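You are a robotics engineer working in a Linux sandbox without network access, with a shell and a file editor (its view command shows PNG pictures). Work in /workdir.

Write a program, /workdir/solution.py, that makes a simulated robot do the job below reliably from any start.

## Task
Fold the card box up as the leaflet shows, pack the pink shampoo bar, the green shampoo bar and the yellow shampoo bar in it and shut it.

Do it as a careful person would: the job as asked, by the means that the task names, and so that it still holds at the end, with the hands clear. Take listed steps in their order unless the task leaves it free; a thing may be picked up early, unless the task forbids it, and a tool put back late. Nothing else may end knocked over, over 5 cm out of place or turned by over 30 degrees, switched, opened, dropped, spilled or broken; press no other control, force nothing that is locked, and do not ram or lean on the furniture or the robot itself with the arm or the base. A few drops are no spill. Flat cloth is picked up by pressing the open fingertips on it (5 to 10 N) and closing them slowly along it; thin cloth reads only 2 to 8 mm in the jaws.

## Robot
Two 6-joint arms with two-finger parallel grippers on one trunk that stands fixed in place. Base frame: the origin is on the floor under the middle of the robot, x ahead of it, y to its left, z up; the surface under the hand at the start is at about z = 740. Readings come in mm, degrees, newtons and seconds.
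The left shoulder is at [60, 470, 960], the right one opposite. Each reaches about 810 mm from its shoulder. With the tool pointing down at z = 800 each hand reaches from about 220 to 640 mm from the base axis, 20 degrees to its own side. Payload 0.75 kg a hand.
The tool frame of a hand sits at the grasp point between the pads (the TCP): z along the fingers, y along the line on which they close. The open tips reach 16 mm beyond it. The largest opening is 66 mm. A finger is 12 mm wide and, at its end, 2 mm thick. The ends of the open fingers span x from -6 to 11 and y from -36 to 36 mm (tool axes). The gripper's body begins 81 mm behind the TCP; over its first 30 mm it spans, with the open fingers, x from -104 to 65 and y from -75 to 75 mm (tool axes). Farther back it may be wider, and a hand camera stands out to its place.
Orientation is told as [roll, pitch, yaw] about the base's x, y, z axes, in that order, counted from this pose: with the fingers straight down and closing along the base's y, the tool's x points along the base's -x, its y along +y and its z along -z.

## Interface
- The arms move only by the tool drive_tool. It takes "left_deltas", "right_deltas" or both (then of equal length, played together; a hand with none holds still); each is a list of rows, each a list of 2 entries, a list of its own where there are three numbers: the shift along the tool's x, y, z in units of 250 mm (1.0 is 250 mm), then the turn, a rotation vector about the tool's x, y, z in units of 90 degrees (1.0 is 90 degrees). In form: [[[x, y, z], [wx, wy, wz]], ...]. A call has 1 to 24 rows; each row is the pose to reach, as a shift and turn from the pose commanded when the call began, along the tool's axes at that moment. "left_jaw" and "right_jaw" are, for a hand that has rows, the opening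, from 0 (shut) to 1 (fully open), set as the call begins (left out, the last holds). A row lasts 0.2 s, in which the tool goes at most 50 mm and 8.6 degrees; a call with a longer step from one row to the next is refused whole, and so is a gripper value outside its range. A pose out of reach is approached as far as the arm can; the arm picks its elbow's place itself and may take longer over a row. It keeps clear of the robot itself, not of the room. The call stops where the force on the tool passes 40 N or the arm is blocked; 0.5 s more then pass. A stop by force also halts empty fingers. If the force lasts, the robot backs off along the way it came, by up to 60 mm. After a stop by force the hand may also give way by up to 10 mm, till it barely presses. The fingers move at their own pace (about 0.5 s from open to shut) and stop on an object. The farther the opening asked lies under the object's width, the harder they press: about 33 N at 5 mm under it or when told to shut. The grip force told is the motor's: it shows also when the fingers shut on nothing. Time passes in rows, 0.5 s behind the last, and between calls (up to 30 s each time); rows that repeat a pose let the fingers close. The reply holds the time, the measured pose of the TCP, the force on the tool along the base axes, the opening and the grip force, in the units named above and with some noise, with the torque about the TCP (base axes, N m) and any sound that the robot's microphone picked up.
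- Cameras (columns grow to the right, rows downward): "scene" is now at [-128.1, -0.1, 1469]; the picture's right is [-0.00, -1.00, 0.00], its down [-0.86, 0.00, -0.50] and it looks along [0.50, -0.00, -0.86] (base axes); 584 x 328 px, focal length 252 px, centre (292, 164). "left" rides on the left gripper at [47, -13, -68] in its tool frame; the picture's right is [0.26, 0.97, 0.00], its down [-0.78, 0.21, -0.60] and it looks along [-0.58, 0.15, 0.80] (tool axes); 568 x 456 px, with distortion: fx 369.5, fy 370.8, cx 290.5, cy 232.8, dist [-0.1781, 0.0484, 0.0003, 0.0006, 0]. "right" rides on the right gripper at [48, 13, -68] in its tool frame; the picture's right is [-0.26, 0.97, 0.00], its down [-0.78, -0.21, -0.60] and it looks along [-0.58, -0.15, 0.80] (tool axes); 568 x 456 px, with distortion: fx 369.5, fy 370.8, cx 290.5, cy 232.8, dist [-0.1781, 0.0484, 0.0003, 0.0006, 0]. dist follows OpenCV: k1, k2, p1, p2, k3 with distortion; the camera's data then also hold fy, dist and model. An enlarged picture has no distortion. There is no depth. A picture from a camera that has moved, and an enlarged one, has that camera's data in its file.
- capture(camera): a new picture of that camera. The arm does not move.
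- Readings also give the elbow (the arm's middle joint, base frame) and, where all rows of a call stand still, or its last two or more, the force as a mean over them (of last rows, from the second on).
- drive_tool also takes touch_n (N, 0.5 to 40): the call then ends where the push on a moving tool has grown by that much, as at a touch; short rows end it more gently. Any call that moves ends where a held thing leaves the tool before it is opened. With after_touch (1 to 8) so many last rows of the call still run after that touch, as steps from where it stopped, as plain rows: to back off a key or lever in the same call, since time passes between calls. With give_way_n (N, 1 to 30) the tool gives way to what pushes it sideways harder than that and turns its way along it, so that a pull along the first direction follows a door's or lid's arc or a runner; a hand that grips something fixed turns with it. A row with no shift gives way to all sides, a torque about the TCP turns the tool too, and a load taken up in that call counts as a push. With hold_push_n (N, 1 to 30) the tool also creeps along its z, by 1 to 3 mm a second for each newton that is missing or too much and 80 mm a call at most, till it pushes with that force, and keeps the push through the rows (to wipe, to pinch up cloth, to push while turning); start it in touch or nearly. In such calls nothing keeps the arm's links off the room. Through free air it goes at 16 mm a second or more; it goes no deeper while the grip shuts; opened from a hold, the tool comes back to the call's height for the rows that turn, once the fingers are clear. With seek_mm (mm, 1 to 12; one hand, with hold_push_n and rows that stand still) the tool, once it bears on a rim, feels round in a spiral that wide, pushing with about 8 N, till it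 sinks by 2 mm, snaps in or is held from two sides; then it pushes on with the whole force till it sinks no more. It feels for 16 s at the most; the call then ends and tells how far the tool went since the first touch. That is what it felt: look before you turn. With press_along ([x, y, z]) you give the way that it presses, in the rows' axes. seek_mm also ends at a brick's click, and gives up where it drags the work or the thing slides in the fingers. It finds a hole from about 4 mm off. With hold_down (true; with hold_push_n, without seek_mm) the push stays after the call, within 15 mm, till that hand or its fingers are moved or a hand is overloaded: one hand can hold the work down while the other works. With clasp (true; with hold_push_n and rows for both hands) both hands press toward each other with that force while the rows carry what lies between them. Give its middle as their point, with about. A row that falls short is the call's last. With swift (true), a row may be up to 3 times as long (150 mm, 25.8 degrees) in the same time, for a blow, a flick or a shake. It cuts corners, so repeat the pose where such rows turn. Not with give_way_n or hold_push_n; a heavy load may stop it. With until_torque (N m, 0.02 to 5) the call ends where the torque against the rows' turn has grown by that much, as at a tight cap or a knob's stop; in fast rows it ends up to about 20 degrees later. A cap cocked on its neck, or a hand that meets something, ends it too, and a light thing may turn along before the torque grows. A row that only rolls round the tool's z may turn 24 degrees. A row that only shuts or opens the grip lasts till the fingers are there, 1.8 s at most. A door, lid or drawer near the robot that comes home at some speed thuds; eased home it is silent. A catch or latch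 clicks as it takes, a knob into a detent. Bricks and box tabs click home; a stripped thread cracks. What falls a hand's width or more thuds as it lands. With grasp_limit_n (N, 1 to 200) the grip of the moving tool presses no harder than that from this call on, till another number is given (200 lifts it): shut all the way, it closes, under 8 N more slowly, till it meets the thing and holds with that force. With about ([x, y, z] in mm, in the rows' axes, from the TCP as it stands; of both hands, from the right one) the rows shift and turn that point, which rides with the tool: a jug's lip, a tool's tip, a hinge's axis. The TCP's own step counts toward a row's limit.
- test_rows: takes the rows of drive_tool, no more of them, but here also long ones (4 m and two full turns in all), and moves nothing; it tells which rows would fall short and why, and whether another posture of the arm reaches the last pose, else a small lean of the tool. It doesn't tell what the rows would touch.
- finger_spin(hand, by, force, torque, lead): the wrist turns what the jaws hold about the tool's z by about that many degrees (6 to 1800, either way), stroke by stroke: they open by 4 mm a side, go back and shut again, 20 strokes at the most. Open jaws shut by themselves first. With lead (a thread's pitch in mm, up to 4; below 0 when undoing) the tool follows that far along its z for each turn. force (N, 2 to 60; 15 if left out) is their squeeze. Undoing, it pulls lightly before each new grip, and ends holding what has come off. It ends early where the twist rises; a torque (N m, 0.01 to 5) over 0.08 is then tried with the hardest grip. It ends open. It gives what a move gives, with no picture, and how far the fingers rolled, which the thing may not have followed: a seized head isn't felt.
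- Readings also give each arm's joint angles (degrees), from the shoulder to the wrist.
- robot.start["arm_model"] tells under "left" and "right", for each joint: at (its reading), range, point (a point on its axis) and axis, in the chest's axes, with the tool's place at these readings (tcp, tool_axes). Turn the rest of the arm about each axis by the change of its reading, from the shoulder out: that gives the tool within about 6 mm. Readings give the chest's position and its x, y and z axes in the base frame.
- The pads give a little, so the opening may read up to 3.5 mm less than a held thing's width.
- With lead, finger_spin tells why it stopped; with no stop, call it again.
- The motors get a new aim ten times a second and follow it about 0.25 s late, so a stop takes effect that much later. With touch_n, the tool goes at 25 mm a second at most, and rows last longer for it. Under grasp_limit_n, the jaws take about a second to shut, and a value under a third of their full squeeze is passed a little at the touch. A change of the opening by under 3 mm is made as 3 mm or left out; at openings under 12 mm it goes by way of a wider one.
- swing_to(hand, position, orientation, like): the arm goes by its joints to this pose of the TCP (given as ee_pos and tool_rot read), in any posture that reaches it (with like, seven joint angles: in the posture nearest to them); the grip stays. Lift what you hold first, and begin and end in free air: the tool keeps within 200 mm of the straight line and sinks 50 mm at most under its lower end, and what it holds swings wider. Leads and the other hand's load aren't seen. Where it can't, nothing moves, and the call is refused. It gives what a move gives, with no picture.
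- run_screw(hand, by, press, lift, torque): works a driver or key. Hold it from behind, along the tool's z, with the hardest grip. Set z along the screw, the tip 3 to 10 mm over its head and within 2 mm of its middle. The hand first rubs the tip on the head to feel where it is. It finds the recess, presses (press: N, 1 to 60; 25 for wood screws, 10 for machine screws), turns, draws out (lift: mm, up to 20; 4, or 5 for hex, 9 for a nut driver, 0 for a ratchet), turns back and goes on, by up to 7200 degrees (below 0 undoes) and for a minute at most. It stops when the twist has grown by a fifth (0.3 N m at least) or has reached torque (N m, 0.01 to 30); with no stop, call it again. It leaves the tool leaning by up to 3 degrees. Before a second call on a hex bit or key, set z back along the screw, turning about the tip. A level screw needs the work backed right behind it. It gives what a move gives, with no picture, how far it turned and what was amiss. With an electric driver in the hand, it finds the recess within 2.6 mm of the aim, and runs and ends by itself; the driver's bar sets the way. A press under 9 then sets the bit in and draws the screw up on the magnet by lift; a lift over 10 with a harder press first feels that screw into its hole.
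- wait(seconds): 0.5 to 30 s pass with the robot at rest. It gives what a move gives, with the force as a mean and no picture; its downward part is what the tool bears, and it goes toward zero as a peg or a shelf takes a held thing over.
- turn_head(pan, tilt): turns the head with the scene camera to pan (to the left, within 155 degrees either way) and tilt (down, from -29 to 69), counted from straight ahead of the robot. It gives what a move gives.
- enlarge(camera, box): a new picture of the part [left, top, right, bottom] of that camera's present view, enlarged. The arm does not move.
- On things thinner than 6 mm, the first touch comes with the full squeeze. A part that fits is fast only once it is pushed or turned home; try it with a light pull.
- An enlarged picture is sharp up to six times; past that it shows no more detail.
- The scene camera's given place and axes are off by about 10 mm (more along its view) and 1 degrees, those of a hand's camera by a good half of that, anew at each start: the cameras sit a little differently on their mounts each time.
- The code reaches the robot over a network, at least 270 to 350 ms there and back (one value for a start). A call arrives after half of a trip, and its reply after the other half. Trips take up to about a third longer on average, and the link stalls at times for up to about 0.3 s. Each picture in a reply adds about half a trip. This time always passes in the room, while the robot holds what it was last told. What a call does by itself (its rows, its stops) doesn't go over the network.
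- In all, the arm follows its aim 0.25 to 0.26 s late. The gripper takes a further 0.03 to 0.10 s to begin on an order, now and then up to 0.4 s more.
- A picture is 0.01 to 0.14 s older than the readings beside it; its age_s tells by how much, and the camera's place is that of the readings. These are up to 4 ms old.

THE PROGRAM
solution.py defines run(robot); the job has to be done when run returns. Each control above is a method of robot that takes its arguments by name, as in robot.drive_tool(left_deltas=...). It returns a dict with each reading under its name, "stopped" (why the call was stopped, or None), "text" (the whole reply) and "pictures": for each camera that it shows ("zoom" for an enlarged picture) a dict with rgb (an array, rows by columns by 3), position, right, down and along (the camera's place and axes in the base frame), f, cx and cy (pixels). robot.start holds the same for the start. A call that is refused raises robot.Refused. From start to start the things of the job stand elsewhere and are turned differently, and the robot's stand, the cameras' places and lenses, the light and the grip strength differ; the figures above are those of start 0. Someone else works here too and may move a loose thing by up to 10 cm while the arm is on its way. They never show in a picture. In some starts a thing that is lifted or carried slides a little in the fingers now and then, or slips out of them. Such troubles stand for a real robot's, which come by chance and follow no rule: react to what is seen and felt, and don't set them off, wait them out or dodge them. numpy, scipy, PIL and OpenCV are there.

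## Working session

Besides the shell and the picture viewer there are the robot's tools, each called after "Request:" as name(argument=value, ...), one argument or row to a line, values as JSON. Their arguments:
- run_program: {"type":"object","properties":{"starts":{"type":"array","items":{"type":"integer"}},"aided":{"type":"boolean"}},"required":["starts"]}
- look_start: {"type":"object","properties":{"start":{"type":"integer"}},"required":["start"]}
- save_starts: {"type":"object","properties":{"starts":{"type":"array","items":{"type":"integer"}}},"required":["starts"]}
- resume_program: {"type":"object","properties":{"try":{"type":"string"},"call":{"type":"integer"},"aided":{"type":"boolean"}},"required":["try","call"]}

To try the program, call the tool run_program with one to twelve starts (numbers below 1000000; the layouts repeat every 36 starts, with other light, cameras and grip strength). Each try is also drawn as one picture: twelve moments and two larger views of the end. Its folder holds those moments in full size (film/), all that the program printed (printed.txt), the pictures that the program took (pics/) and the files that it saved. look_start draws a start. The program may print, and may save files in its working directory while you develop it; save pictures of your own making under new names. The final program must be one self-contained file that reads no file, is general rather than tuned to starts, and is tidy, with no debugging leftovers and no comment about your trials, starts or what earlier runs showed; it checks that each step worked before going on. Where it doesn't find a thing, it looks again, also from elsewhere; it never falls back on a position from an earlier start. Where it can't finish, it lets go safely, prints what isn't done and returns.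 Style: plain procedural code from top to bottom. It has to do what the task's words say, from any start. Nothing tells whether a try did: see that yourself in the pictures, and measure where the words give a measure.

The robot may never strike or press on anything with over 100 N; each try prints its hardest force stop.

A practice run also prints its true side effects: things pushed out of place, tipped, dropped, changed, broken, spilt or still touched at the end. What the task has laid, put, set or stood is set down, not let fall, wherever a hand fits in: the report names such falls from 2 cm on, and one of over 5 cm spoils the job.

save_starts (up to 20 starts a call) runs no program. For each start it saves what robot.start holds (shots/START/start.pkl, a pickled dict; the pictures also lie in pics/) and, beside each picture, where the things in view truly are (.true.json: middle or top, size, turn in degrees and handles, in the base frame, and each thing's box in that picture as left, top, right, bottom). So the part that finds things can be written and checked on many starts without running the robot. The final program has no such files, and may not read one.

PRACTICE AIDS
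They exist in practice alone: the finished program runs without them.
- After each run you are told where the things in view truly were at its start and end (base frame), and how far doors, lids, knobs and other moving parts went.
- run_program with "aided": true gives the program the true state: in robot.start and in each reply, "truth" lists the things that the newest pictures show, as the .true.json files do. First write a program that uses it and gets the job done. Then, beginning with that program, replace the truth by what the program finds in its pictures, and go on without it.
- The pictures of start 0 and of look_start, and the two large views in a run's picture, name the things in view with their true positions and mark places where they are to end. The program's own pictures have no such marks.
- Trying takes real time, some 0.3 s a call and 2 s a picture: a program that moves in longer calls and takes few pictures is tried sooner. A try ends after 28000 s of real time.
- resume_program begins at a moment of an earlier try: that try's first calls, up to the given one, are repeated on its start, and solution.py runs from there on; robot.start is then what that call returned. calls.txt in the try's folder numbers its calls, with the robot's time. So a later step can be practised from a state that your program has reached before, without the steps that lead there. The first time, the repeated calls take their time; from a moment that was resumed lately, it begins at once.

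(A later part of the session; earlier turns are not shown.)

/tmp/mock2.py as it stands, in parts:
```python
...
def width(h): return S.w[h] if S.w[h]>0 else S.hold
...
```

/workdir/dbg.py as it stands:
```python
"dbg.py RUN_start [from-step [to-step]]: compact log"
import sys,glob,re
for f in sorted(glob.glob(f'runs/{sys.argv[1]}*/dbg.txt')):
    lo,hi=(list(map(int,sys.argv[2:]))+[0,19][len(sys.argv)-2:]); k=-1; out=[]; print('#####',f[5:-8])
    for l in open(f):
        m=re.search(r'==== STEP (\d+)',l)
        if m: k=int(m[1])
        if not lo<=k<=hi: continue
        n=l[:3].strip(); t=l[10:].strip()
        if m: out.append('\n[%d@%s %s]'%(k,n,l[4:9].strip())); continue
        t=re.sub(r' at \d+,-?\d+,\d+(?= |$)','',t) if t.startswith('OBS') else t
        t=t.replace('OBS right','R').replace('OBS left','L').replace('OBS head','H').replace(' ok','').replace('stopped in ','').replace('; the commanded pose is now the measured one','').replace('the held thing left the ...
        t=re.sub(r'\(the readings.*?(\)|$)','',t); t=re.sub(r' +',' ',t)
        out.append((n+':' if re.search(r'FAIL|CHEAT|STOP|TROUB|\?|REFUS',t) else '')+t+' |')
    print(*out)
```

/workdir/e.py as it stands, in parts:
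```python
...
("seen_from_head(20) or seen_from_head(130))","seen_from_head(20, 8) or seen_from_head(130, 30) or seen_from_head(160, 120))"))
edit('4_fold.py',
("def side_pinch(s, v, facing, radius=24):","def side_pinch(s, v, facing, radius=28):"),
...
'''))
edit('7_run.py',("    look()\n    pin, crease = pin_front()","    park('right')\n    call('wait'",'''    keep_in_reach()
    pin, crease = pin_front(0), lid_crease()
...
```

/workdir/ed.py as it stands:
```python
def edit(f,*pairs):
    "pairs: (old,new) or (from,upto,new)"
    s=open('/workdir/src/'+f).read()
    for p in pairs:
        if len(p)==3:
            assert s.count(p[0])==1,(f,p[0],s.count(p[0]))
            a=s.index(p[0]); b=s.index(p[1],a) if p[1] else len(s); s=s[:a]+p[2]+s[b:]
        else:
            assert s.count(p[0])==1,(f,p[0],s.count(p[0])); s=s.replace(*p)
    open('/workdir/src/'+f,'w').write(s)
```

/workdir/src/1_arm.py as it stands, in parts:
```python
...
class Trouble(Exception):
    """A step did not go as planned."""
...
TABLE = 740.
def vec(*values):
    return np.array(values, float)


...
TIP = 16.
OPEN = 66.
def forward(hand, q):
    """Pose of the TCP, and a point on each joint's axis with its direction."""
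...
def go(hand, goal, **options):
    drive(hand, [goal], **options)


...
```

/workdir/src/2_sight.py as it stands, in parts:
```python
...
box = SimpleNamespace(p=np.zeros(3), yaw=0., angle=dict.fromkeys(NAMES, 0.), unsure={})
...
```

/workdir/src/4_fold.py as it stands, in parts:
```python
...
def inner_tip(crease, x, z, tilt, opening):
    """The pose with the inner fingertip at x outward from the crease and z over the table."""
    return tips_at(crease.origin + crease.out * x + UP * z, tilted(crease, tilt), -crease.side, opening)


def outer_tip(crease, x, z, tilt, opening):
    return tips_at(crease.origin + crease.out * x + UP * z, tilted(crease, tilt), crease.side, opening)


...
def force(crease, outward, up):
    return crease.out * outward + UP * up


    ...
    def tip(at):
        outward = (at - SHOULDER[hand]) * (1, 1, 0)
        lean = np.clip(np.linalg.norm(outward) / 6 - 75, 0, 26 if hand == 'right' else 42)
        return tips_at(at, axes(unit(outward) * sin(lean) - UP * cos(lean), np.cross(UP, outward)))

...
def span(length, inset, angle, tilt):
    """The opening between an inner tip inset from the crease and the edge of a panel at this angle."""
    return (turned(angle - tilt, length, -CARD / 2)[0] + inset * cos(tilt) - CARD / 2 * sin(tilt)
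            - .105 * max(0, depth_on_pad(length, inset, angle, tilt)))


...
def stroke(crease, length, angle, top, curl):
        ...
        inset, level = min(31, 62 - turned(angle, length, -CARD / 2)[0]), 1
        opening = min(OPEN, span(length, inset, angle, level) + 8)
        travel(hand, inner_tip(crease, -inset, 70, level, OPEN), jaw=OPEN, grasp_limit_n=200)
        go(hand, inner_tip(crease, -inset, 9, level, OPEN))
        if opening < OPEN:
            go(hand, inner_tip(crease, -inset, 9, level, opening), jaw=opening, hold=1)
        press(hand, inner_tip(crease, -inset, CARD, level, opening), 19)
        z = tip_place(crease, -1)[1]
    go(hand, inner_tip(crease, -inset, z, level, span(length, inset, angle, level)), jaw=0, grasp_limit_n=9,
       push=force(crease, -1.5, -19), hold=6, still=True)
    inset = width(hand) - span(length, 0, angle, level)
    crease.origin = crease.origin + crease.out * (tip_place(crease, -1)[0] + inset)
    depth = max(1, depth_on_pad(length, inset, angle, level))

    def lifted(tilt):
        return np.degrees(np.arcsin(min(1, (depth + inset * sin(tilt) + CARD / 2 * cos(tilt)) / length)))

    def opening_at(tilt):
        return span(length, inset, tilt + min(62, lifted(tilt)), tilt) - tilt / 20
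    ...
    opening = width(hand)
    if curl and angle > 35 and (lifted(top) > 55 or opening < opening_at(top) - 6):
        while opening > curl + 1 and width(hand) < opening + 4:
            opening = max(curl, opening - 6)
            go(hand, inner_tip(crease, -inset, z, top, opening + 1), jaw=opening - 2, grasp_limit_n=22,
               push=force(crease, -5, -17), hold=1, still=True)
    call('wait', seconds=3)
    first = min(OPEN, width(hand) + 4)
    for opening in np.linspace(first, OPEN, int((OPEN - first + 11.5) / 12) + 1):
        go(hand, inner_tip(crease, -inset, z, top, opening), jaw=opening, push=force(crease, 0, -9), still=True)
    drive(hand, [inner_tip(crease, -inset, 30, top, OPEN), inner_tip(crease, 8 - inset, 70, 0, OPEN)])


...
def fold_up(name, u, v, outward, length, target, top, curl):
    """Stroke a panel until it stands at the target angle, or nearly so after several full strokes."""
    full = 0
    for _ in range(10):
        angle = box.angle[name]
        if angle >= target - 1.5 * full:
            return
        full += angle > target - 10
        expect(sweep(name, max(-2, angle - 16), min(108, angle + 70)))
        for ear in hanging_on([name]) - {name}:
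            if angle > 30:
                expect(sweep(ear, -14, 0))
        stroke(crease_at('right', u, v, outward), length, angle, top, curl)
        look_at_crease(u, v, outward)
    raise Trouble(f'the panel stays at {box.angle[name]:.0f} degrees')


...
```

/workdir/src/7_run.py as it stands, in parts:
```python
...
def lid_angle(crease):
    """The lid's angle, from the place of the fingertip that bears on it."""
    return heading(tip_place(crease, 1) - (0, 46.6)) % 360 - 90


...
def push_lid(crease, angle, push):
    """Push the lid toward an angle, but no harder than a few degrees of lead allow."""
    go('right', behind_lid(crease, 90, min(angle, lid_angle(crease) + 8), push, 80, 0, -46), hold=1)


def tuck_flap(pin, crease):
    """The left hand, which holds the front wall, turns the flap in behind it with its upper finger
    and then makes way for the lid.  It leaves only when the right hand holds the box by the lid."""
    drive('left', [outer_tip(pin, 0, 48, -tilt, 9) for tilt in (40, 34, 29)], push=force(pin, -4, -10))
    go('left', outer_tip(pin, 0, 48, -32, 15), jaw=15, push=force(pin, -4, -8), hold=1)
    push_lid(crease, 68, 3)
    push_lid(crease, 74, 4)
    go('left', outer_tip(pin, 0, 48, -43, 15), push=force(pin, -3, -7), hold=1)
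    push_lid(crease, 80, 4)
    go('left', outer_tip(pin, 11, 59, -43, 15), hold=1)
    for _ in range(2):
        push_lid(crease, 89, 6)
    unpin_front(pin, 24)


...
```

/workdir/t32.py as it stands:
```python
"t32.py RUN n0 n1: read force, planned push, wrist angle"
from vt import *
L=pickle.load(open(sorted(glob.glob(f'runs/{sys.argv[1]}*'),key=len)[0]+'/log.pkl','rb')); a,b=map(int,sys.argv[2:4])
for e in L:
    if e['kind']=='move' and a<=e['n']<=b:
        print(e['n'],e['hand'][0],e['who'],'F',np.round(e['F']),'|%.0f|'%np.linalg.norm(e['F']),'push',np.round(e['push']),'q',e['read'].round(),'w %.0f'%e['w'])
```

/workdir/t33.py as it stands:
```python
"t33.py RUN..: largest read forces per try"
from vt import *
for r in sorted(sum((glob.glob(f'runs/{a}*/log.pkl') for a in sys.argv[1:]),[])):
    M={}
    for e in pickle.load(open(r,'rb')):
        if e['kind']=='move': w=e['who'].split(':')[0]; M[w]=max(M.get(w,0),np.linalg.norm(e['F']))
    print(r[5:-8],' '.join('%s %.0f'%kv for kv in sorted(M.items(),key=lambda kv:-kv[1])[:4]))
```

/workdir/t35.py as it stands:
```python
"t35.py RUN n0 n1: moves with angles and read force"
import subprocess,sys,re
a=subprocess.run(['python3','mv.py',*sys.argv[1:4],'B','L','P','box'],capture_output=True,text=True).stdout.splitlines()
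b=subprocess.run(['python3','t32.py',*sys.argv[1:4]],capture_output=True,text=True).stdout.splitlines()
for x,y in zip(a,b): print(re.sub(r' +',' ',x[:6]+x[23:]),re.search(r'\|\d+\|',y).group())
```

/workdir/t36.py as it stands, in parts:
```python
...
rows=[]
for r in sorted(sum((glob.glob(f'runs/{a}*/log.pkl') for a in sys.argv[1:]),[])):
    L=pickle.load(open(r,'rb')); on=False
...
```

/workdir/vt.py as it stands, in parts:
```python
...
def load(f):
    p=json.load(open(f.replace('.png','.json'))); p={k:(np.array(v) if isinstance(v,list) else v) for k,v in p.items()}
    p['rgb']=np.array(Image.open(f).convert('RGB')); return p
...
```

Request:
resume_program(
  try="087_start30",
  call=772,
  aided=true,
)

```text
start 30: the program ran to its end; ended at 1712 s after 10 calls; force stops 0; side effects: bar box lid is still touched; picture: runs/099_start30/film.png
truly, at the start (base frame, mm): card box middle [292.0, -107.0, 741.0], turned 145.0 degrees; shampoo bar middle [596.0, 208.0, 759.0], turned 124.0 degrees; card box inside top [291.0, -109.0, 743.0], turned 145.0 degrees; shampoo bar middle [516.0, 165.0, 759.0], turned 110.0 degrees; shampoo bar middle [437.0, 122.0, 759.0], turned 121.0 degrees; drying board middle [516.0, 165.0, 744.0], turned 118.0 degrees; card box inner wall middle [376.0, 12.0, 741.0], turned to -0.0 degrees (shut 90.0, open 0.0); card box right front ear middle [251.0, 40.0, 741.0], turned to -0.0 degrees (shut 90.0, open 0.0); card box wall top middle [361.0, -9.0, 741.0], turned to -0.0 degrees (shut 90.0, open 0.0); card box left side middle [389.0, -176.0, 741.0], turned to 0.0 degrees (shut 90.0, open 0.0); card box front wall middle [346.0, -30.0, 741.0], turned to -0.0 degrees (shut 90.0, open 0.0);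 card box back wall middle [238.0, -184.0, 741.0], turned to -0.0 degrees (shut 90.0, open 0.0); card box left back ear middle [335.0, -252.0, 741.0], turned to 0.0 degrees (shut 90.0, open 0.0); card box left front ear middle [445.0, -97.0, 741.0], turned to -0.0 degrees (shut 90.0, open 0.0); card box right side middle [195.0, -39.0, 741.0], turned to 0.0 degrees (shut 90.0, open 0.0); card box lid middle [186.0, -257.0, 741.0], turned to -0.0 degrees (shut 90.0, open 0.0)
truly, at the end (base frame, mm): shampoo bar middle [381.0, -34.0, 754.0], turned 93.0 degrees; card box inside top [330.0, -43.0, 743.0], turned -178.0 degrees; shampoo bar middle [331.0, -36.0, 754.0], turned -177.0 degrees; shampoo bar middle [273.0, -41.0, 754.0], turned -178.0 degrees; card box lid middle [330.0, -48.0, 783.0], turned to 94.8 degrees (shut 90.0, open 0.0); card box lid flap middle [328.0, 19.0, 762.0], turned to 84.9 degrees (shut 90.0, open 0.0); card box wall top middle [328.0, 27.0, 786.0], turned to 94.9 degrees (shut 90.0, open 0.0); card box inner wall middle [328.0, 23.0, 764.0], turned to 84.2 degrees (shut 90.0, open 0.0); card box front wall middle [328.0, 31.0, 764.0], turned to 89.4 degrees (shut 90.0, open 0.0); card box left side middle [427.0, -38.0, 764.0], turned to 89.8 degrees (shut 90.0, open 0.0); card box right side middle [234.0, -45.0, 764.0], turned to 89.8 degrees (shut 90.0, open 0.0); card box left front ear middle [396.0, 30.0, 764.0], turned to 89.6 degrees (shut 90.0, open 0.0); drying board middle [520.0, 166.0, 744.0], turned 119.0 degrees; box leaflet middle [626.0, -273.0, 873.0], turned -89.0 degrees
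truly, parts that move: card box inner wall turns from 90 (shut) to 0 (open) degrees: -0 at the start, -1.6 to 108.8 on the way, 84.2 at the end; card box right front ear turns from 90 (shut) to 0 (open) degrees: -0 at the start, -27.8 to 155.3 on the way, 89.6 at the end; card box wall top turns from 90 (shut) to 0 (open) degrees: -0 at the start, -0.2 to 120.1 on the way, 94.9 at the end; card box left side turns from 90 (shut) to 0 (open) degrees: 0 at the start, 0 to 148 on the way, 89.8 at the end; card box front wall turns from 90 (shut) to 0 (open) degrees: -0 at the start, -2.9 to 90.7 on the way, 89.4 at the end; card box back wall turns from 90 (shut) to 0 (open) degrees: -0 at the start, -0.8 to 91.5 on the way, 88.1 at the end; card box left back ear turns from 90 (shut) to 0 (open) degrees: 0 at the start, -27.8 to 160.7 on the way, 89.4 at the end; card box left front ear turns from 90 (shut) to 0 (open) degrees: -0 at the start, -27.8 to 157.2 on the way, 89.6 at the end
The box is folded, packed and shut.
```

```bash
cd /workdir; export OMP_NUM_THREADS=1 OPENBLAS_NUM_THREADS=1; cat runs/099*/dbg.txt | cut -c1-150; python3 t35.py 099 712 860; python3 build.py x3 dev last=11 tries=1 at=093_start174:722
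```

```text
772 1698s ==== STEP 11 exp
782 1711s END F 89 T 95 I 84 B 88 L 95 P 63 s+ 90 w+ 94 f+ 90 b+ 91 s- 90 w- 91 f- 90 b- 89
773 l tip -9 -64 50.1 err -9 -0 -0.1 w 8.0 f 0 B 90 L 60 P nan box 0 -9 0 t0 |17|
774 l tip -9 -62 51.5 err -9 -0 -0.5 w 13.8 f 0 B 90 L 61 P nan box 0 -9 0 t0 |10|
775 r tip -6 -3 84.9 err -5 -0 6.7 w 0.0 f 25 B 91 L 60 P nan box 0 -10 0 t0 |25|
776 r tip -6 -4 84.6 err -6 0 9.9 w 0.0 f 25 B 92 L 60 P nan box -1 -10 0 t0 |31|
777 l tip -8 -64 53.7 err -8 -2 0.6 w 13.7 f 0 B 91 L 67 P nan box 0 -11 0 t0 |6|
778 r tip -5 -6 69.5 err -4 -0 3.2 w 0.0 f 25 B 90 L 74 P nan box 0 -11 0 t0 |13|
779 l tip -2 -77 57.1 err -2 -3 -6.8 w 14.5 f 0 B 86 L 79 P nan box 3 -16 2 t0 |9|
780 r tip -1 -7 53.9 err -1 1 -3.4 w 0.0 f 25 B 87 L 89 P nan box 3 -13 1 t0 |6|
781 r tip -0 -7 46.0 err -0 1 -3.5 w 0.0 f 25 B 88 L 95 P nan box 3 -13 1 t0 |10|
782 l tip -1 -141 98.6 err -1 1 -1.5 w 15.0 f 0 B 88 L 95 P nan box 3 -13 1 t0 |8|
resume 093_start174 call 722
2117 lines
```

Request:
resume_program(
  try="093_start174",
  call=722,
  aided=true,
)

```text
start 174: the program ran to its end; ended at 1637 s after 10 calls; force stops 1, the hardest at 40 N; side effects: bar box lid is still touched; picture: runs/100_start174/film.png
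truly, at the start (base frame, mm): card box middle [292.0, -107.0, 741.0], turned 145.0 degrees; shampoo bar middle [596.0, 208.0, 759.0], turned 124.0 degrees; card box inside top [291.0, -109.0, 743.0], turned 145.0 degrees; shampoo bar middle [516.0, 165.0, 759.0], turned 110.0 degrees; shampoo bar middle [437.0, 122.0, 759.0], turned 121.0 degrees; card box left side middle [389.0, -176.0, 741.0], turned to 0.0 degrees (shut 90.0, open 0.0); card box front wall middle [346.0, -30.0, 741.0], turned to -0.0 degrees (shut 90.0, open 0.0); card box back wall middle [238.0, -184.0, 741.0], turned to -0.0 degrees (shut 90.0, open 0.0); card box left front ear middle [445.0, -97.0, 741.0], turned to -0.0 degrees (shut 90.0, open 0.0); card box wall top middle [361.0, -9.0, 741.0], turned to -0.0 degrees (shut 90.0, open 0.0); card box left back ear middle [335.0, -252.0, 741.0], turned to 0.0 degrees (shut 90.0, open 0.0); card box inner wall middle [376.0, 12.0, 741.0], turned to -0.0 degrees (shut 90.0, open 0.0); card box right side middle [195.0, -39.0, 741.0], turned to 0.0 degrees (shut 90.0, open 0.0); card box right front ear middle [251.0, 40.0, 741.0], turned to -0.0 degrees (shut 90.0, open 0.0); card box lid middle [186.0, -257.0, 741.0], turned to -0.0 degrees (shut 90.0, open 0.0); card box left lid wing middle [274.0, -322.0, 741.0], turned to 0.0 degrees (shut 90.0, open 0.0)
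truly, at the end (base frame, mm): shampoo bar middle [379.0, -52.0, 754.0], turned 91.0 degrees; card box inside top [331.0, -56.0, 743.0], turned -179.0 degrees; shampoo bar middle [329.0, -54.0, 754.0], turned -179.0 degrees; shampoo bar middle [279.0, -56.0, 754.0], turned -179.0 degrees; card box lid middle [331.0, -60.0, 783.0], turned to 94.4 degrees (shut 90.0, open 0.0); card box back wall middle [333.0, -126.0, 764.0], turned to 88.4 degrees (shut 90.0, open 0.0); card box lid flap middle [330.0, 7.0, 762.0], turned to 85.3 degrees (shut 90.0, open 0.0); card box wall top middle [329.0, 15.0, 786.0], turned to 94.2 degrees (shut 90.0, open 0.0); card box inner wall middle [329.0, 11.0, 764.0], turned to 84.9 degrees (shut 90.0, open 0.0); card box front wall middle [329.0, 18.0, 764.0], turned to 89.4 degrees (shut 90.0, open 0.0); card box right side middle [235.0, -56.0, 764.0], turned to 89.8 degrees (shut 90.0, open 0.0); card box left side middle [428.0, -51.0, 764.0], turned to 89.8 degrees (shut 90.0, open 0.0); card box left front ear middle [397.0, 16.0, 764.0], turned to 89.6 degrees (shut 90.0, open 0.0); drying board middle [516.0, 165.0, 744.0], turned 118.0 degrees; box leaflet middle [623.0, -273.0, 873.0], turned -88.0 degrees
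truly, parts that move: card box left side turns from 90 (shut) to 0 (open) degrees: 0 at the start, 0 to 148.8 on the way, 89.8 at the end; card box front wall turns from 90 (shut) to 0 (open) degrees: -0 at the start, -4.1 to 90.7 on the way, 89.4 at the end; card box back wall turns from 90 (shut) to 0 (open) degrees: -0 at the start, -0.7 to 90.6 on the way, 88.4 at the end; card box left front ear turns from 90 (shut) to 0 (open) degrees: -0 at the start, -28.5 to 157.2 on the way, 89.6 at the end; card box wall top turns from 90 (shut) to 0 (open) degrees: -0 at the start, -0.2 to 118 on the way, 94.2 at the end; card box left back ear turns from 90 (shut) to 0 (open) degrees: 0 at the start, -29.1 to 160.4 on the way, 90.7 at the end; card box inner wall turns from 90 (shut) to 0 (open) degrees: -0 at the start, -2.8 to 108.7 on the way, 84.9 at the end; card box right side turns from 90 (shut) to 0 (open) degrees: 0 at the start, 0 to 151.8 on the way, 89.8 at the end
The box is folded, packed and shut.
```

```bash
cd /workdir; export OMP_NUM_THREADS=1 OPENBLAS_NUM_THREADS=1; cat runs/100*/dbg.txt | cut -c1-150; python3 t35.py 100 712 860
```

```text
722 1623s ==== STEP 11 exp
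732 1637s END F 89 T 94 I 85 B 88 L 94 P 62 s+ 90 w+ 96 f+ 90 b+ 90 s- 90 w- 96 f- 90 b- 91
723 l tip -5 -67 51.4 err -5 -3 1.2 w 8.3 f 0 B 91 L 60 P nan box 1 -9 0 t0 |23|
724 l tip -5 -64 53.2 err -5 -3 1.2 w 14.1 f 0 B 91 L 60 P nan box 1 -9 0 t0 |11|
725 r tip -4 -3 80.1 err -4 -0 2.0 w 0.0 f 25 B 91 L 65 P nan box 1 -9 0 t0 |13|
726 r tip -4 -5 72.9 err -4 -0 2.4 w 0.0 f 26 B 91 L 71 P nan box 1 -9 0 t0 |15|
727 l tip -5 -65 54.9 err -5 -3 1.8 w 13.9 f 0 B 90 L 74 P nan box 1 -9 0 t0 |6|
728 r tip -4 -7 65.2 err -4 -0 3.2 w 0.0 f 25 B 91 L 77 P nan box 1 -9 0 t0 |19|
729 l tip -1 -74 62.2 err -1 -1 -1.9 w 15.1 f 0 B 89 L 84 P nan box 1 -9 0 t0 |9|
730 r tip -2 -7 46.0 err -2 2 -3.4 w 0.0 f 26 B 88 L 95 P nan box 1 -9 0 t0 |9|
731 r tip -2 -7 46.0 err -2 2 -3.4 w 0.0 f 26 B 88 L 95 P nan box 1 -9 0 t0 |9|
732 l tip 0 -143 98.0 err 0 -0 -2.1 w 15.1 f 0 B 88 L 94 P nan box 1 -9 0 t0 |10|
```

```bash
cd /workdir; export OMP_NUM_THREADS=1 OPENBLAS_NUM_THREADS=1
python3 - <<'E'
from ed import edit
edit('7_run.py',('''    go('left', outer_tip(pin, 0, 48, -32, 15), jaw=15, push=force(pin, -4, -8), hold=1)
    push_lid(crease, 68, 3)
    push_lid(crease, 74, 4)
    go('left', outer_tip(pin, 0, 48, -43, 15), push=force(pin, -3, -7), hold=1)
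    push_lid(crease, 80, 4)
''','''    for tilt, lid in ((31, 68), (33, 74), (38, 77), (43, 80)):
        go('left', outer_tip(pin, 0, 48, -tilt, 15), jaw=15, push=force(pin, -3.5, -7.5), hold=1)
        push_lid(crease, lid, 4)
    if lid_angle(crease) < 70:
        raise Trouble('the flap does not go in')
'''))
edit('4_fold.py',("int((OPEN - first + 11.5) / 12) + 1","int((OPEN - first + 7.5) / 8) + 1"))
E
python3 dbg.py 093_start177 2 2 | cut -c1-160; python3 mv.py 093_start177 150 330 s+ s- | grep -v "look\|carry\|fold_up" | awk '{print $1,$3,$5,$6,$7,$13,$15,$17,$19}' | head -90
```

```text
##### 093_start177

[2@193 429s] H -1 0 -0.5 | > carry 180 [ 400. -220. 740.] | H -1 0 -0.8 | H -0 1 -0.8 s+ 0/0 | H -0 1 -0.8 s+ 0/0 | H -0 0 -0.7 s+ 0/0 | H -0 0 -0.8 s+ 0/0 | H 
[2@367 815s] H -1 1 -0.2 | > carry 180 [ 400. -220. 740.] | H -1 1 -0.7 | 387:STOP row 2 (right hand): left | H -1 2 -0.9 s+ 86/88 f+ -12/-12 b+ -10/-12 |
150 stroke:1161 -99 1 10.0 66.0 0 0 64
151 stroke:1163 -94 2 7.6 56.0 0 0 64
152 stroke:1164 -95 0 4.8 55.5 0 0 64
153 stroke:1166 -84 1 4.2 32.3 7 0 87
154 stroke:1178 -79 2 11.4 18.7 0 0 132
155 stroke:1184 -79 2 10.6 13.0 11 0 142
157 stroke:1184 -78 1 11.6 9.6 9 0 141
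158 stroke:1184 -78 1 11.9 7.2 10 0 143
160 stroke:1189 -76 1 10.2 12.8 4 0 142
161 stroke:1189 -78 1 12.4 20.7 0 0 124
162 stroke:1189 -81 0 15.9 31.4 0 0 110
163 stroke:1189 -85 0 19.7 42.5 0 0 94
164 stroke:1189 -88 0 23.0 52.7 0 0 86
165 stroke:1189 -93 0 26.9 64.0 0 0 86
166 stroke:1190 -108 -3 72.3 65.7 0 0 85
171 stroke:1160 -100 -1 70.4 65.7 0 0 85
172 stroke:1161 -99 1 9.7 65.7 0 0 85
173 stroke:1163 -85 1 9.8 39.7 0 0 85
174 stroke:1164 -85 1 4.5 39.4 0 0 85
175 stroke:1166 -82 1 4.4 32.5 8 0 92
176 stroke:1178 -76 2 15.3 31.4 0 0 119
177 stroke:1184 -74 2 12.2 21.1 0 0 134
178 stroke:1184 -73 2 11.0 17.6 3 0 141
180 stroke:1184 -74 2 11.1 14.5 8 0 144
181 stroke:1184 -74 0 11.3 9.9 10 0 146
182 stroke:1184 -75 0 11.7 7.4 9 0 147
184 stroke:1189 -74 -0 10.4 12.2 4 0 146
185 stroke:1189 -76 -1 12.5 20.9 0 0 126
186 stroke:1189 -80 -1 15.7 31.5 0 0 112
187 stroke:1189 -83 -1 19.6 42.8 0 0 96
188 stroke:1189 -87 -1 23.1 53.4 0 0 88
189 stroke:1189 -91 -1 27.1 64.3 0 0 88
190 stroke:1190 -106 -4 72.7 66.0 0 0 88
205 stroke:1154 119 0 70.7 66.0 0 0 88
206 feel_level:1134 120 1 9.6 66.0 0 0 88
207 feel_level:1135 119 1 5.1 65.5 0 0 88
208 feel_level:1137 120 1 1.3 66.0 0 0 88
209 feel_level:1141 119 1 1.2 65.9 0 0 88
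210 stroke:1166 118 1 1.6 62.7 9 0 88
211 stroke:1178 107 0 16.3 48.2 0 0 88
213 stroke:1189 108 0 17.3 50.4 0 0 88
214 stroke:1189 111 0 19.0 57.3 0 0 88
215 stroke:1189 113 0 20.6 64.1 0 0 88
216 stroke:1190 126 0 71.3 66.0 0 0 88
220 stroke:1154 119 0 70.1 66.0 0 0 88
221 feel_level:1134 119 0 10.1 66.0 0 0 88
222 feel_level:1135 119 1 5.1 65.6 0 0 88
223 feel_level:1137 119 1 1.4 66.0 0 0 88
224 feel_level:1141 119 1 1.2 66.0 0 0 88
225 feel_level:1141 119 1 1.8 65.8 0 0 88
226 feel_level:1141 118 1 1.4 65.2 0 0 88
227 stroke:1166 118 1 1.1 63.6 9 0 88
228 stroke:1178 107 -0 16.3 47.7 0 0 88
230 stroke:1189 108 -0 17.2 50.4 0 0 88
231 stroke:1189 111 -0 19.1 57.3 0 0 88
232 stroke:1189 114 -0 20.6 64.0 0 0 88
233 stroke:1190 127 -1 70.9 66.0 0 0 88
237 stroke:1154 120 -1 69.8 66.0 0 0 88
238 feel_level:1134 119 0 8.6 66.0 0 0 88
239 feel_level:1135 118 -0 5.1 65.5 0 0 88
240 feel_level:1137 119 -0 1.3 66.0 0 0 88
241 feel_level:1141 119 0 1.1 66.0 0 0 88
242 feel_level:1141 119 0 1.4 66.0 0 0 88
243 stroke:1166 118 0 1.3 63.2 10 0 88
244 stroke:1178 107 -0 16.3 47.9 0 0 88
246 stroke:1189 108 -1 17.2 50.2 0 0 88
247 stroke:1189 111 -1 18.8 56.9 0 0 88
248 stroke:1189 114 -1 20.3 64.1 0 0 88
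249 stroke:1190 127 -0 71.2 66.0 0 0 88
253 stroke:1154 120 0 69.7 66.0 0 0 88
254 feel_level:1134 119 0 9.8 66.0 0 0 88
255 feel_level:1135 118 0 5.1 65.5 0 0 88
256 feel_level:1137 119 1 1.3 66.0 0 0 88
257 feel_level:1141 119 1 1.1 66.0 0 0 88
258 feel_level:1141 119 1 1.4 66.0 0 0 88
259 stroke:1166 118 1 1.3 63.8 9 0 88
260 stroke:1178 108 -0 17.0 50.3 0 0 88
262 stroke:1189 109 -0 17.6 51.9 0 0 88
263 stroke:1189 112 -1 20.6 64.2 0 0 88
264 stroke:1190 127 -0 70.4 66.0 0 0 88
268 stroke:1154 120 1 68.7 66.0 0 0 88
269 feel_level:1134 120 1 9.3 66.0 0 0 88
270 feel_level:1135 119 1 5.0 65.5 0 0 88
271 feel_level:1137 119 1 1.4 66.0 0 0 88
272 feel_level:1141 119 1 1.2 66.0 0 0 88
273 feel_level:1141 119 1 1.6 65.7 0 0 88
274 stroke:1166 119 1 1.7 65.6 9 0 88
275 stroke:1178 108 0 16.5 49.9 0 0 88
277 stroke:1189 109 -0 17.3 52.2 0 0 88
278 stroke:1189 113 -1 20.4 64.0 0 0 88
```

```bash
cd /workdir; export OMP_NUM_THREADS=1 OPENBLAS_NUM_THREADS=1
cat > t37.py <<'E'
"first strokes: width after closing and outcome"
from vt import *
import collections
W={1:'side',2:'side',4:'hook',6:'wing-',7:'wing+',8:'flap'}; S=collections.defaultdict(list)
for r in sorted(sum((glob.glob(f'runs/{a}*/log.pkl') for a in sys.argv[1:]),[])):
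    L=pickle.load(open(r,'rb')); out={}; prev=None; M=[]
    for e in L:
        if e['kind']=='step': k=e['k']
        if e['kind']=='move': M.append((k,e))
    for i,(k,e) in enumerate(M[:-2]):
        if e['who'].startswith('feel_level') and M[i+1][1]['who'].startswith('stroke'):
            c,t=M[i+1][1],M[i+2][1]
            d=max([t['now'][n]-c['now'][n] for n in t['now'] if n in c['now']]+[0])
            def tips(e):
                p,R=forward('right',e['read']+e['offset'])[:2]; return sorted((p+R@(0,s*e['w']/2,TIP))[2]-TABLE for s in(1,-1))
            out.setdefault(k,[]).append('%.0f%s'%(c['w'],'+' if d>12 else '-')); S[W[k]].append((c['w'],d>12,np.diff(tips(c))[0],np.linalg.norm(c['F']),c['f']))
    print(r[5:-8].replace('start',''),' | '.join('%s %s'%(W[k],' '.join(v)) for k,v in out.items()))
for k,v in S.items():
    v=np.array(v); print(k,len(v),'ok %.2f'%v[:,1].mean())
A=np.vstack([np.array(v) for v in S.values()])
for lo in range(48,66,2):
    m=(A[:,0]>=lo)&(A[:,0]<lo+2)
    if m.any(): print(lo,m.sum(),A[m,1:].mean(0).round(2))
E
python3 t37.py 087 089 093
```

```text
087_0 side 55- 55+ | side 54+ | hook 54+ 55+ | wing- 55- | wing+ 54- 54+ | flap 54- 53- 54-
087_1 side 55+ | side 55+ | hook 56+ 54+ | wing- 56- 56+ | wing+ 56+ | flap 56+
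087_12 side 55- | side 55+ | hook 53+ 54+ 55+ | wing- 54+ | wing+ 56+ | flap 54- 55- 54+
087_14 side 57- 57+ | side 63- 64- 54+ | hook 56+ 54+ | wing- 58- 56- 57- 55- 56- | wing+ 55- 55- 55+ | flap 55- 56+
087_15 side 56+ | side 57+ | hook 54+ 56+ | wing- 55- 54- | wing+ 55+ | flap 54- 56+
087_19 side 57- | side 53- 54+ | hook 56+ 55+ | wing- 58- 59+ | wing+ 54- 54+ | flap 52- 54- 55+
087_22 side 55- | side 54+ | hook 53+ 55+ | wing- 41- 40- 39- 39- 36- 40- 39- 40- 36- 39- 58- 58+ | wing+ 54- | flap 54+
087_23 side 56- 54+ | side 55- | hook 58+ 55+ | wing- 56+ | wing+ 55+ | flap 54+
087_27 side 57+ | side 52+ | hook 56+ 56+ | wing- 62+ | wing+ 53- 55+ | flap 55- 54+
087_29 side 56- | side 52+ | hook 55+ 54+
087_30 side 55- 55- 56- 64- 54+ | side 54+ | hook 57+ 55+ | wing- 56- 57- 57+ | wing+ 56+ | flap 52+ 54+
087_7 side 57+ | side 54+ | hook 56+ 56+ | wing- 57- | wing+ 55+ | flap 54+
089_18 side 57- 57+ | side 53+ | hook 54+ 56+ | wing- 57- 56+ | wing+ 54- 55- | flap 55- 54+
089_19 side 56- | side 54+ | hook 55+ 58+ | wing- 59- | wing+ 54+ | flap 55- 52- 53+ 52+
089_2 side 57+ | side 54+ | hook 55+ 56+ | wing- 56+ | wing+ 55- 54+ | flap 53- 54+ 51+
089_20 side 58+ | side 56+ | hook 55+ 55+ | wing- 56+ | wing+ 55- 54+ | flap 55- 55+ 51+
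089_22 side 57- 52+ | side 55+ | hook 54+ 56+ | wing- 55- 59+ | wing+ 55- 54+ | flap 58+ 52+
089_25 side 58+ | side 55+ | hook 58+ 57+ | wing- 55+ | wing+ 57+ | flap 56+ 51+
089_28 side 56- 55- | side 54+ | hook 54+ 57+ | wing- 58- 58+ | wing+ 55+ | flap 52- 54+
089_29 side 59+ | side 51+ | hook 56+ 57+ | wing- 57- | wing+ 54+ | flap 53- 49+
089_32 side 55+ | side 54- | hook 54+ 54+ | wing- 56+ | wing+ 56+ | flap 57+ 55+
089_33 side 56+ | side 55+ | hook 55+ 51+ | wing- 55- | wing+ 54- 53+ | flap 55+ 54+
089_34 side 54+ | side 61- 61- 63- 66- 65- 55+ | hook 55+ 54+ | wing- 55- | wing+ 56+ | flap 55+
089_5 side 52+ | side 56+ | hook 56+ | wing- 57+ | wing+ 57- 56+ | flap 53+ 52+
093_149 side 55+ | side 57+ | hook 58+ | wing- 55+ | wing+ 56+ | flap 54+
093_151 side 56+ | side 54+ | hook 57+ 56+ | wing- 58- | wing+ 55- 54+ | flap 55- 56+
093_155 side 58+ | side 54- 54+ | hook 55+ 56+ | wing- 58- 56+ | wing+ 55+ | flap 55+
093_156 side 54+ | side 55+ | hook 55+ | wing- 56+ | wing+ 56- 57+ | flap 55+ 52+
093_157 side 56- 55+ | side 52+ | hook 55+ 55+ | wing- 56- | wing+ 57+ | flap 55- 55+
093_159 side 54+ | side 55+ | hook 56+ 55+ | wing- 56+ | wing+ 56+ | flap 54- 55+
093_161 side 54- 56+ | side 56- 56+ | hook 54+ 56+ | wing- 55- 58- 58- 58- 57- 58- 60+ | wing+ 53+ | flap 56- 56- 55+ 51+
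093_163 side 57+ | side 54+ | hook 56+ 54+ | wing- 59+ | wing+ 54- | flap 54- 54+ 55+
093_170 side 56+ | side 55+ | hook 55+ 56+ | wing- 59+ | wing+ 53- 55+ | flap 54- 54-
093_174 side 57+ | side 53+ | hook 57+ | wing- 57+ | wing+ 52- 54+ | flap 54+ 52+
093_177 side 56- 56- 55+ | side 63- 64- 63- 64- 66- 52+ | hook 57+ 53+ | wing- 57- 56- | wing+ 56+ | flap 53- 52+ 52+
093_178 side 58+ | side 62- 65- 55- 54+ | hook 55+ 55+ | wing- 55- | wing+ 55- | flap 55+ 51+
side 104 ok 0.62
hook 69 ok 1.00
wing- 66 ok 0.35
wing+ 50 ok 0.62
flap 74 ok 0.65
48 1 [ 1.   1.8 20.2  8.6]
50 13 [ 0.9  1.7 24.2  8.5]
52 50 [ 0.7  1.8 23.7  8.2]
54 177 [ 0.7  1.9 22.7  8. ]
56 80 [ 0.7  2.1 20.8  8.3]
58 15 [ 0.5  2.  19.4  8. ]
60 4 [ 0.2  3.4 27.3  7.5]
62 8 [ 0.1  3.8 27.8  8.3]
64 5 [ 0.   3.9 32.1  8.1]
```

```bash
cd /workdir; export OMP_NUM_THREADS=1 OPENBLAS_NUM_THREADS=1
python3 - <<'E'
from ed import edit
edit('4_fold.py',('''    go(hand, inner_tip(crease, -inset, z, level, span(length, inset, angle, level)), jaw=0, grasp_limit_n=9,
       push=force(crease, -1.5, -19), hold=6, still=True)
''','''    # An outer tip that bears on the table too hard does not slide to the edge: tilting eases it.
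    for level in level + vec(0, .7, 1.4, 2.1):
        go(hand, inner_tip(crease, -inset, z, level, span(length, inset, angle, level)), jaw=0, grasp_limit_n=9,
           push=force(crease, -1.5, -19), hold=6, still=True)
        if angle or width(hand) < 60.5:
            break
'''),
('''    for _ in range(10):
        angle = box.angle[name]
        if angle >= target - 1.5 * full:
            return
''','''    for strokes in itertools.count():
        angle = box.angle[name]
        if angle >= target - 1.5 * full:
            return
        if strokes == 12:
            raise Trouble(f'the panel stays at {angle:.0f} degrees')
'''),
('''    raise Trouble(f'the panel stays at {box.angle[name]:.0f} degrees')
''',''))
E
python3 build.py dev last=2 from=093_start177:2
```

```text
resume 093_start177 call 193
2116 lines
```

Request:
resume_program(
  try="093_start177",
  call=193,
  aided=true,
)

```text
start 177: the program ran to its end; ended at 648 s after 102 calls; force stops 0; side effects: none; picture: runs/101_start177/film.png
truly, at the start (base frame, mm): card box middle [424.0, -173.0, 741.0], turned 158.0 degrees; shampoo bar middle [638.0, 146.0, 759.0], turned 102.0 degrees; card box inside top [424.0, -175.0, 743.0], turned 158.0 degrees; shampoo bar middle [548.0, 136.0, 759.0], turned 88.0 degrees; shampoo bar middle [459.0, 127.0, 759.0], turned 99.0 degrees; card box back wall middle [389.0, -261.0, 741.0], turned to -0.0 degrees (shut 90.0, open 0.0); card box right back ear middle [279.0, -216.0, 741.0], turned to 0.0 degrees (shut 90.0, open 0.0); card box right side middle [313.0, -129.0, 741.0], turned to 0.0 degrees (shut 90.0, open 0.0); card box lid middle [356.0, -344.0, 741.0], turned to -0.0 degrees (shut 90.0, open 0.0); card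 box front wall middle [459.0, -86.0, 741.0], turned to -0.0 degrees (shut 90.0, open 0.0); card box right lid wing middle [254.0, -306.0, 741.0], turned to 0.0 degrees (shut 90.0, open 0.0); card box right front ear middle [349.0, -39.0, 741.0], turned to -0.0 degrees (shut 90.0, open 0.0); card box left back ear middle [500.0, -304.0, 741.0], turned to 0.0 degrees (shut 90.0, open 0.0); card box left side middle [535.0, -217.0, 741.0], turned to 0.0 degrees (shut 90.0, open 0.0); card box wall top middle [469.0, -62.0, 741.0], turned to -0.0 degrees (shut 90.0, open 0.0); card box inner wall middle [478.0, -38.0, 741.0], turned to 0.0 degrees (shut 90.0, open 0.0)
truly, at the end (base frame, mm): card box middle [403.0, -217.0, 741.0], turned -179.0 degrees; shampoo bar middle [638.0, 146.0, 759.0], turned 102.0 degrees; card box inside top [403.0, -218.0, 743.0], turned -179.0 degrees; shampoo bar middle [548.0, 136.0, 759.0], turned 88.0 degrees; shampoo bar middle [459.0, 127.0, 759.0], turned 99.0 degrees; card box right lid wing middle [298.0, -405.0, 742.0], turned to 0.2 degrees (shut 90.0, open 0.0); card box lid flap middle [408.0, -484.0, 742.0], turned to 0.0 degrees (shut 90.0, open 0.0); card box right back ear middle [301.0, -311.0, 764.0], turned to -14.1 degrees (shut 90.0, open 0.0); card box lid middle [406.0, -400.0, 742.0], turned to -0.1 degrees (shut 90.0, open 0.0); card box back wall middle [405.0, -311.0, 742.0], turned to 0.1 degrees (shut 90.0, open 0.0); card box left lid wing middle [515.0, -401.0, 742.0], turned to 0.2 degrees (shut 90.0, open 0.0); card box right side middle [306.0, -218.0, 764.0], turned to 88.2 degrees (shut 90.0, open 0.0); card box left back ear middle [508.0, -308.0, 764.0], turned to -12.1 degrees (shut 90.0, open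 0.0); card box left side middle [500.0, -215.0, 764.0], turned to 87.7 degrees (shut 90.0, open 0.0); card box right front ear middle [297.0, -123.0, 764.0], turned to -14.0 degrees (shut 90.0, open 0.0)
truly, parts that move: card box back wall turns from 90 (shut) to 0 (open) degrees: -0 at the start, -0 to 0.2 on the way, 0.1 at the end; card box right back ear turns from 90 (shut) to 0 (open) degrees: 0 at the start, -34.1 to 0.2 on the way, -14.1 at the end; card box right side turns from 90 (shut) to 0 (open) degrees: 0 at the start, 0 to 150 on the way, 88.2 at the end; card box lid turns from 90 (shut) to 0 (open) degrees: -0 at the start, -0.2 to -0 on the way, -0.1 at the end; card box front wall turns from 90 (shut) to 0 (open) degrees: -0 at the start, -0 to 0.4 on the way, 0.2 at the end; card box right lid wing turns from 90 (shut) to 0 (open) degrees: 0 at the start, 0 to 0.2 on the way, 0.2 at the end; card box right front ear turns from 90 (shut) to 0 (open) degrees: -0 at the start, -33.6 to 0.3 on the way, -14 at the end; card box left back ear turns from 90 (shut) to 0 (open) degrees: 0 at the start, -28.5 to 0.3 on the way, -12.1 at the end
The box is folded, packed and shut.
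```

```bash
cd /workdir; export OMP_NUM_THREADS=1 OPENBLAS_NUM_THREADS=1; python3 mv.py 101_start177 150 400 s+ | grep -v "look\|carry\|fold_up" | awk '{print $1,$3,$5,$6,$7,$13,$15,$17}' | head -60 | paste - - ; python3 t33.py 101
```

```text
205 stroke:1154 119 0 70.2 66.0 0 0	206 feel_level:1134 119 2 9.5 66.0 0 0
207 feel_level:1135 120 2 5.2 65.0 0 0	208 feel_level:1137 120 2 1.5 66.0 0 0
209 feel_level:1141 120 2 1.5 65.8 0 0	210 stroke:1168 118 2 1.8 61.3 10 0
211 stroke:1168 118 2 2.0 61.2 9 0	212 stroke:1168 113 2 2.7 51.6 9 0
213 stroke:1182 109 1 16.6 49.2 8 37	215 stroke:1193 109 1 17.1 50.6 0 16
216 stroke:1193 112 1 18.9 57.5 0 16	217 stroke:1193 114 0 20.4 63.6 0 16
218 stroke:1194 127 -0 70.7 65.5 0 16	222 stroke:1160 114 -1 68.5 65.5 0 16
223 stroke:1161 114 -0 9.0 65.5 0 16	224 stroke:1164 113 -1 4.3 65.0 0 16
225 stroke:1168 110 -1 4.3 57.4 8 16	226 stroke:1182 101 -1 21.4 46.6 8 69
228 stroke:1193 101 -1 21.5 47.7 0 37	229 stroke:1193 103 -2 24.4 56.2 0 37
230 stroke:1193 106 -2 27.0 63.5 0 37	231 stroke:1194 121 -1 71.0 66.0 0 37
235 stroke:1160 109 0 69.5 66.0 0 37	236 stroke:1161 109 1 8.4 66.0 0 37
237 stroke:1164 108 0 4.5 65.7 0 37	238 stroke:1168 100 0 4.2 44.4 6 53
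239 stroke:1182 89 -0 15.6 31.0 0 106	241 stroke:1193 90 -0 16.7 33.1 0 104
242 stroke:1193 92 -0 19.6 41.1 0 92	243 stroke:1193 95 -0 21.6 48.0 0 80
244 stroke:1193 98 -0 24.2 55.8 0 60	245 stroke:1193 100 -0 27.0 63.5 0 60
246 stroke:1194 119 -1 70.7 65.8 0 60	250 stroke:1160 100 -1 70.0 65.8 0 60
251 stroke:1161 99 -1 9.0 65.8 0 60	252 stroke:1163 97 -2 8.8 60.8 0 60
253 stroke:1164 95 -3 4.2 60.5 0 60	254 stroke:1168 86 -2 4.1 33.4 4 82
255 stroke:1182 77 -2 11.9 18.8 2 138	256 stroke:1188 77 -2 11.7 14.3 8 143
257 stroke:1188 77 -3 13.6 5.2 15 146	258 stroke:1188 75 -3 12.0 9.1 10 147
260 stroke:1193 74 -3 10.8 14.6 4 144	261 stroke:1193 76 -3 12.2 19.2 0 132
262 stroke:1193 79 -3 14.6 26.5 0 120	263 stroke:1193 81 -2 16.8 33.5 0 111
264 stroke:1193 84 -3 19.4 41.6 0 100	265 stroke:1193 86 -3 21.8 48.5 0 90
266 stroke:1193 89 -2 24.2 56.4 0 88	267 stroke:1193 92 -2 26.9 63.9 0 88
268 stroke:1194 109 -1 71.0 66.0 0 88	272 stroke:1160 99 -0 69.1 66.0 0 88
273 stroke:1161 99 -1 8.8 66.0 0 88	274 stroke:1163 86 -2 8.4 40.0 0 88
275 stroke:1164 84 -2 4.2 39.7 0 88	276 stroke:1168 81 -2 4.2 32.5 8 92
277 stroke:1182 75 -2 16.0 31.9 0 118	278 stroke:1188 75 -1 12.7 21.6 0 131
279 stroke:1188 74 -1 10.9 16.6 0 142	280 stroke:1188 74 -1 10.6 13.9 8 146
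101_start177 stroke 35 feel_level 31 carry 10 look 8
```

```bash
cd /workdir; export OMP_NUM_THREADS=1 OPENBLAS_NUM_THREADS=1
python3 build.py dev tries=8
```

```text
2115 lines
```

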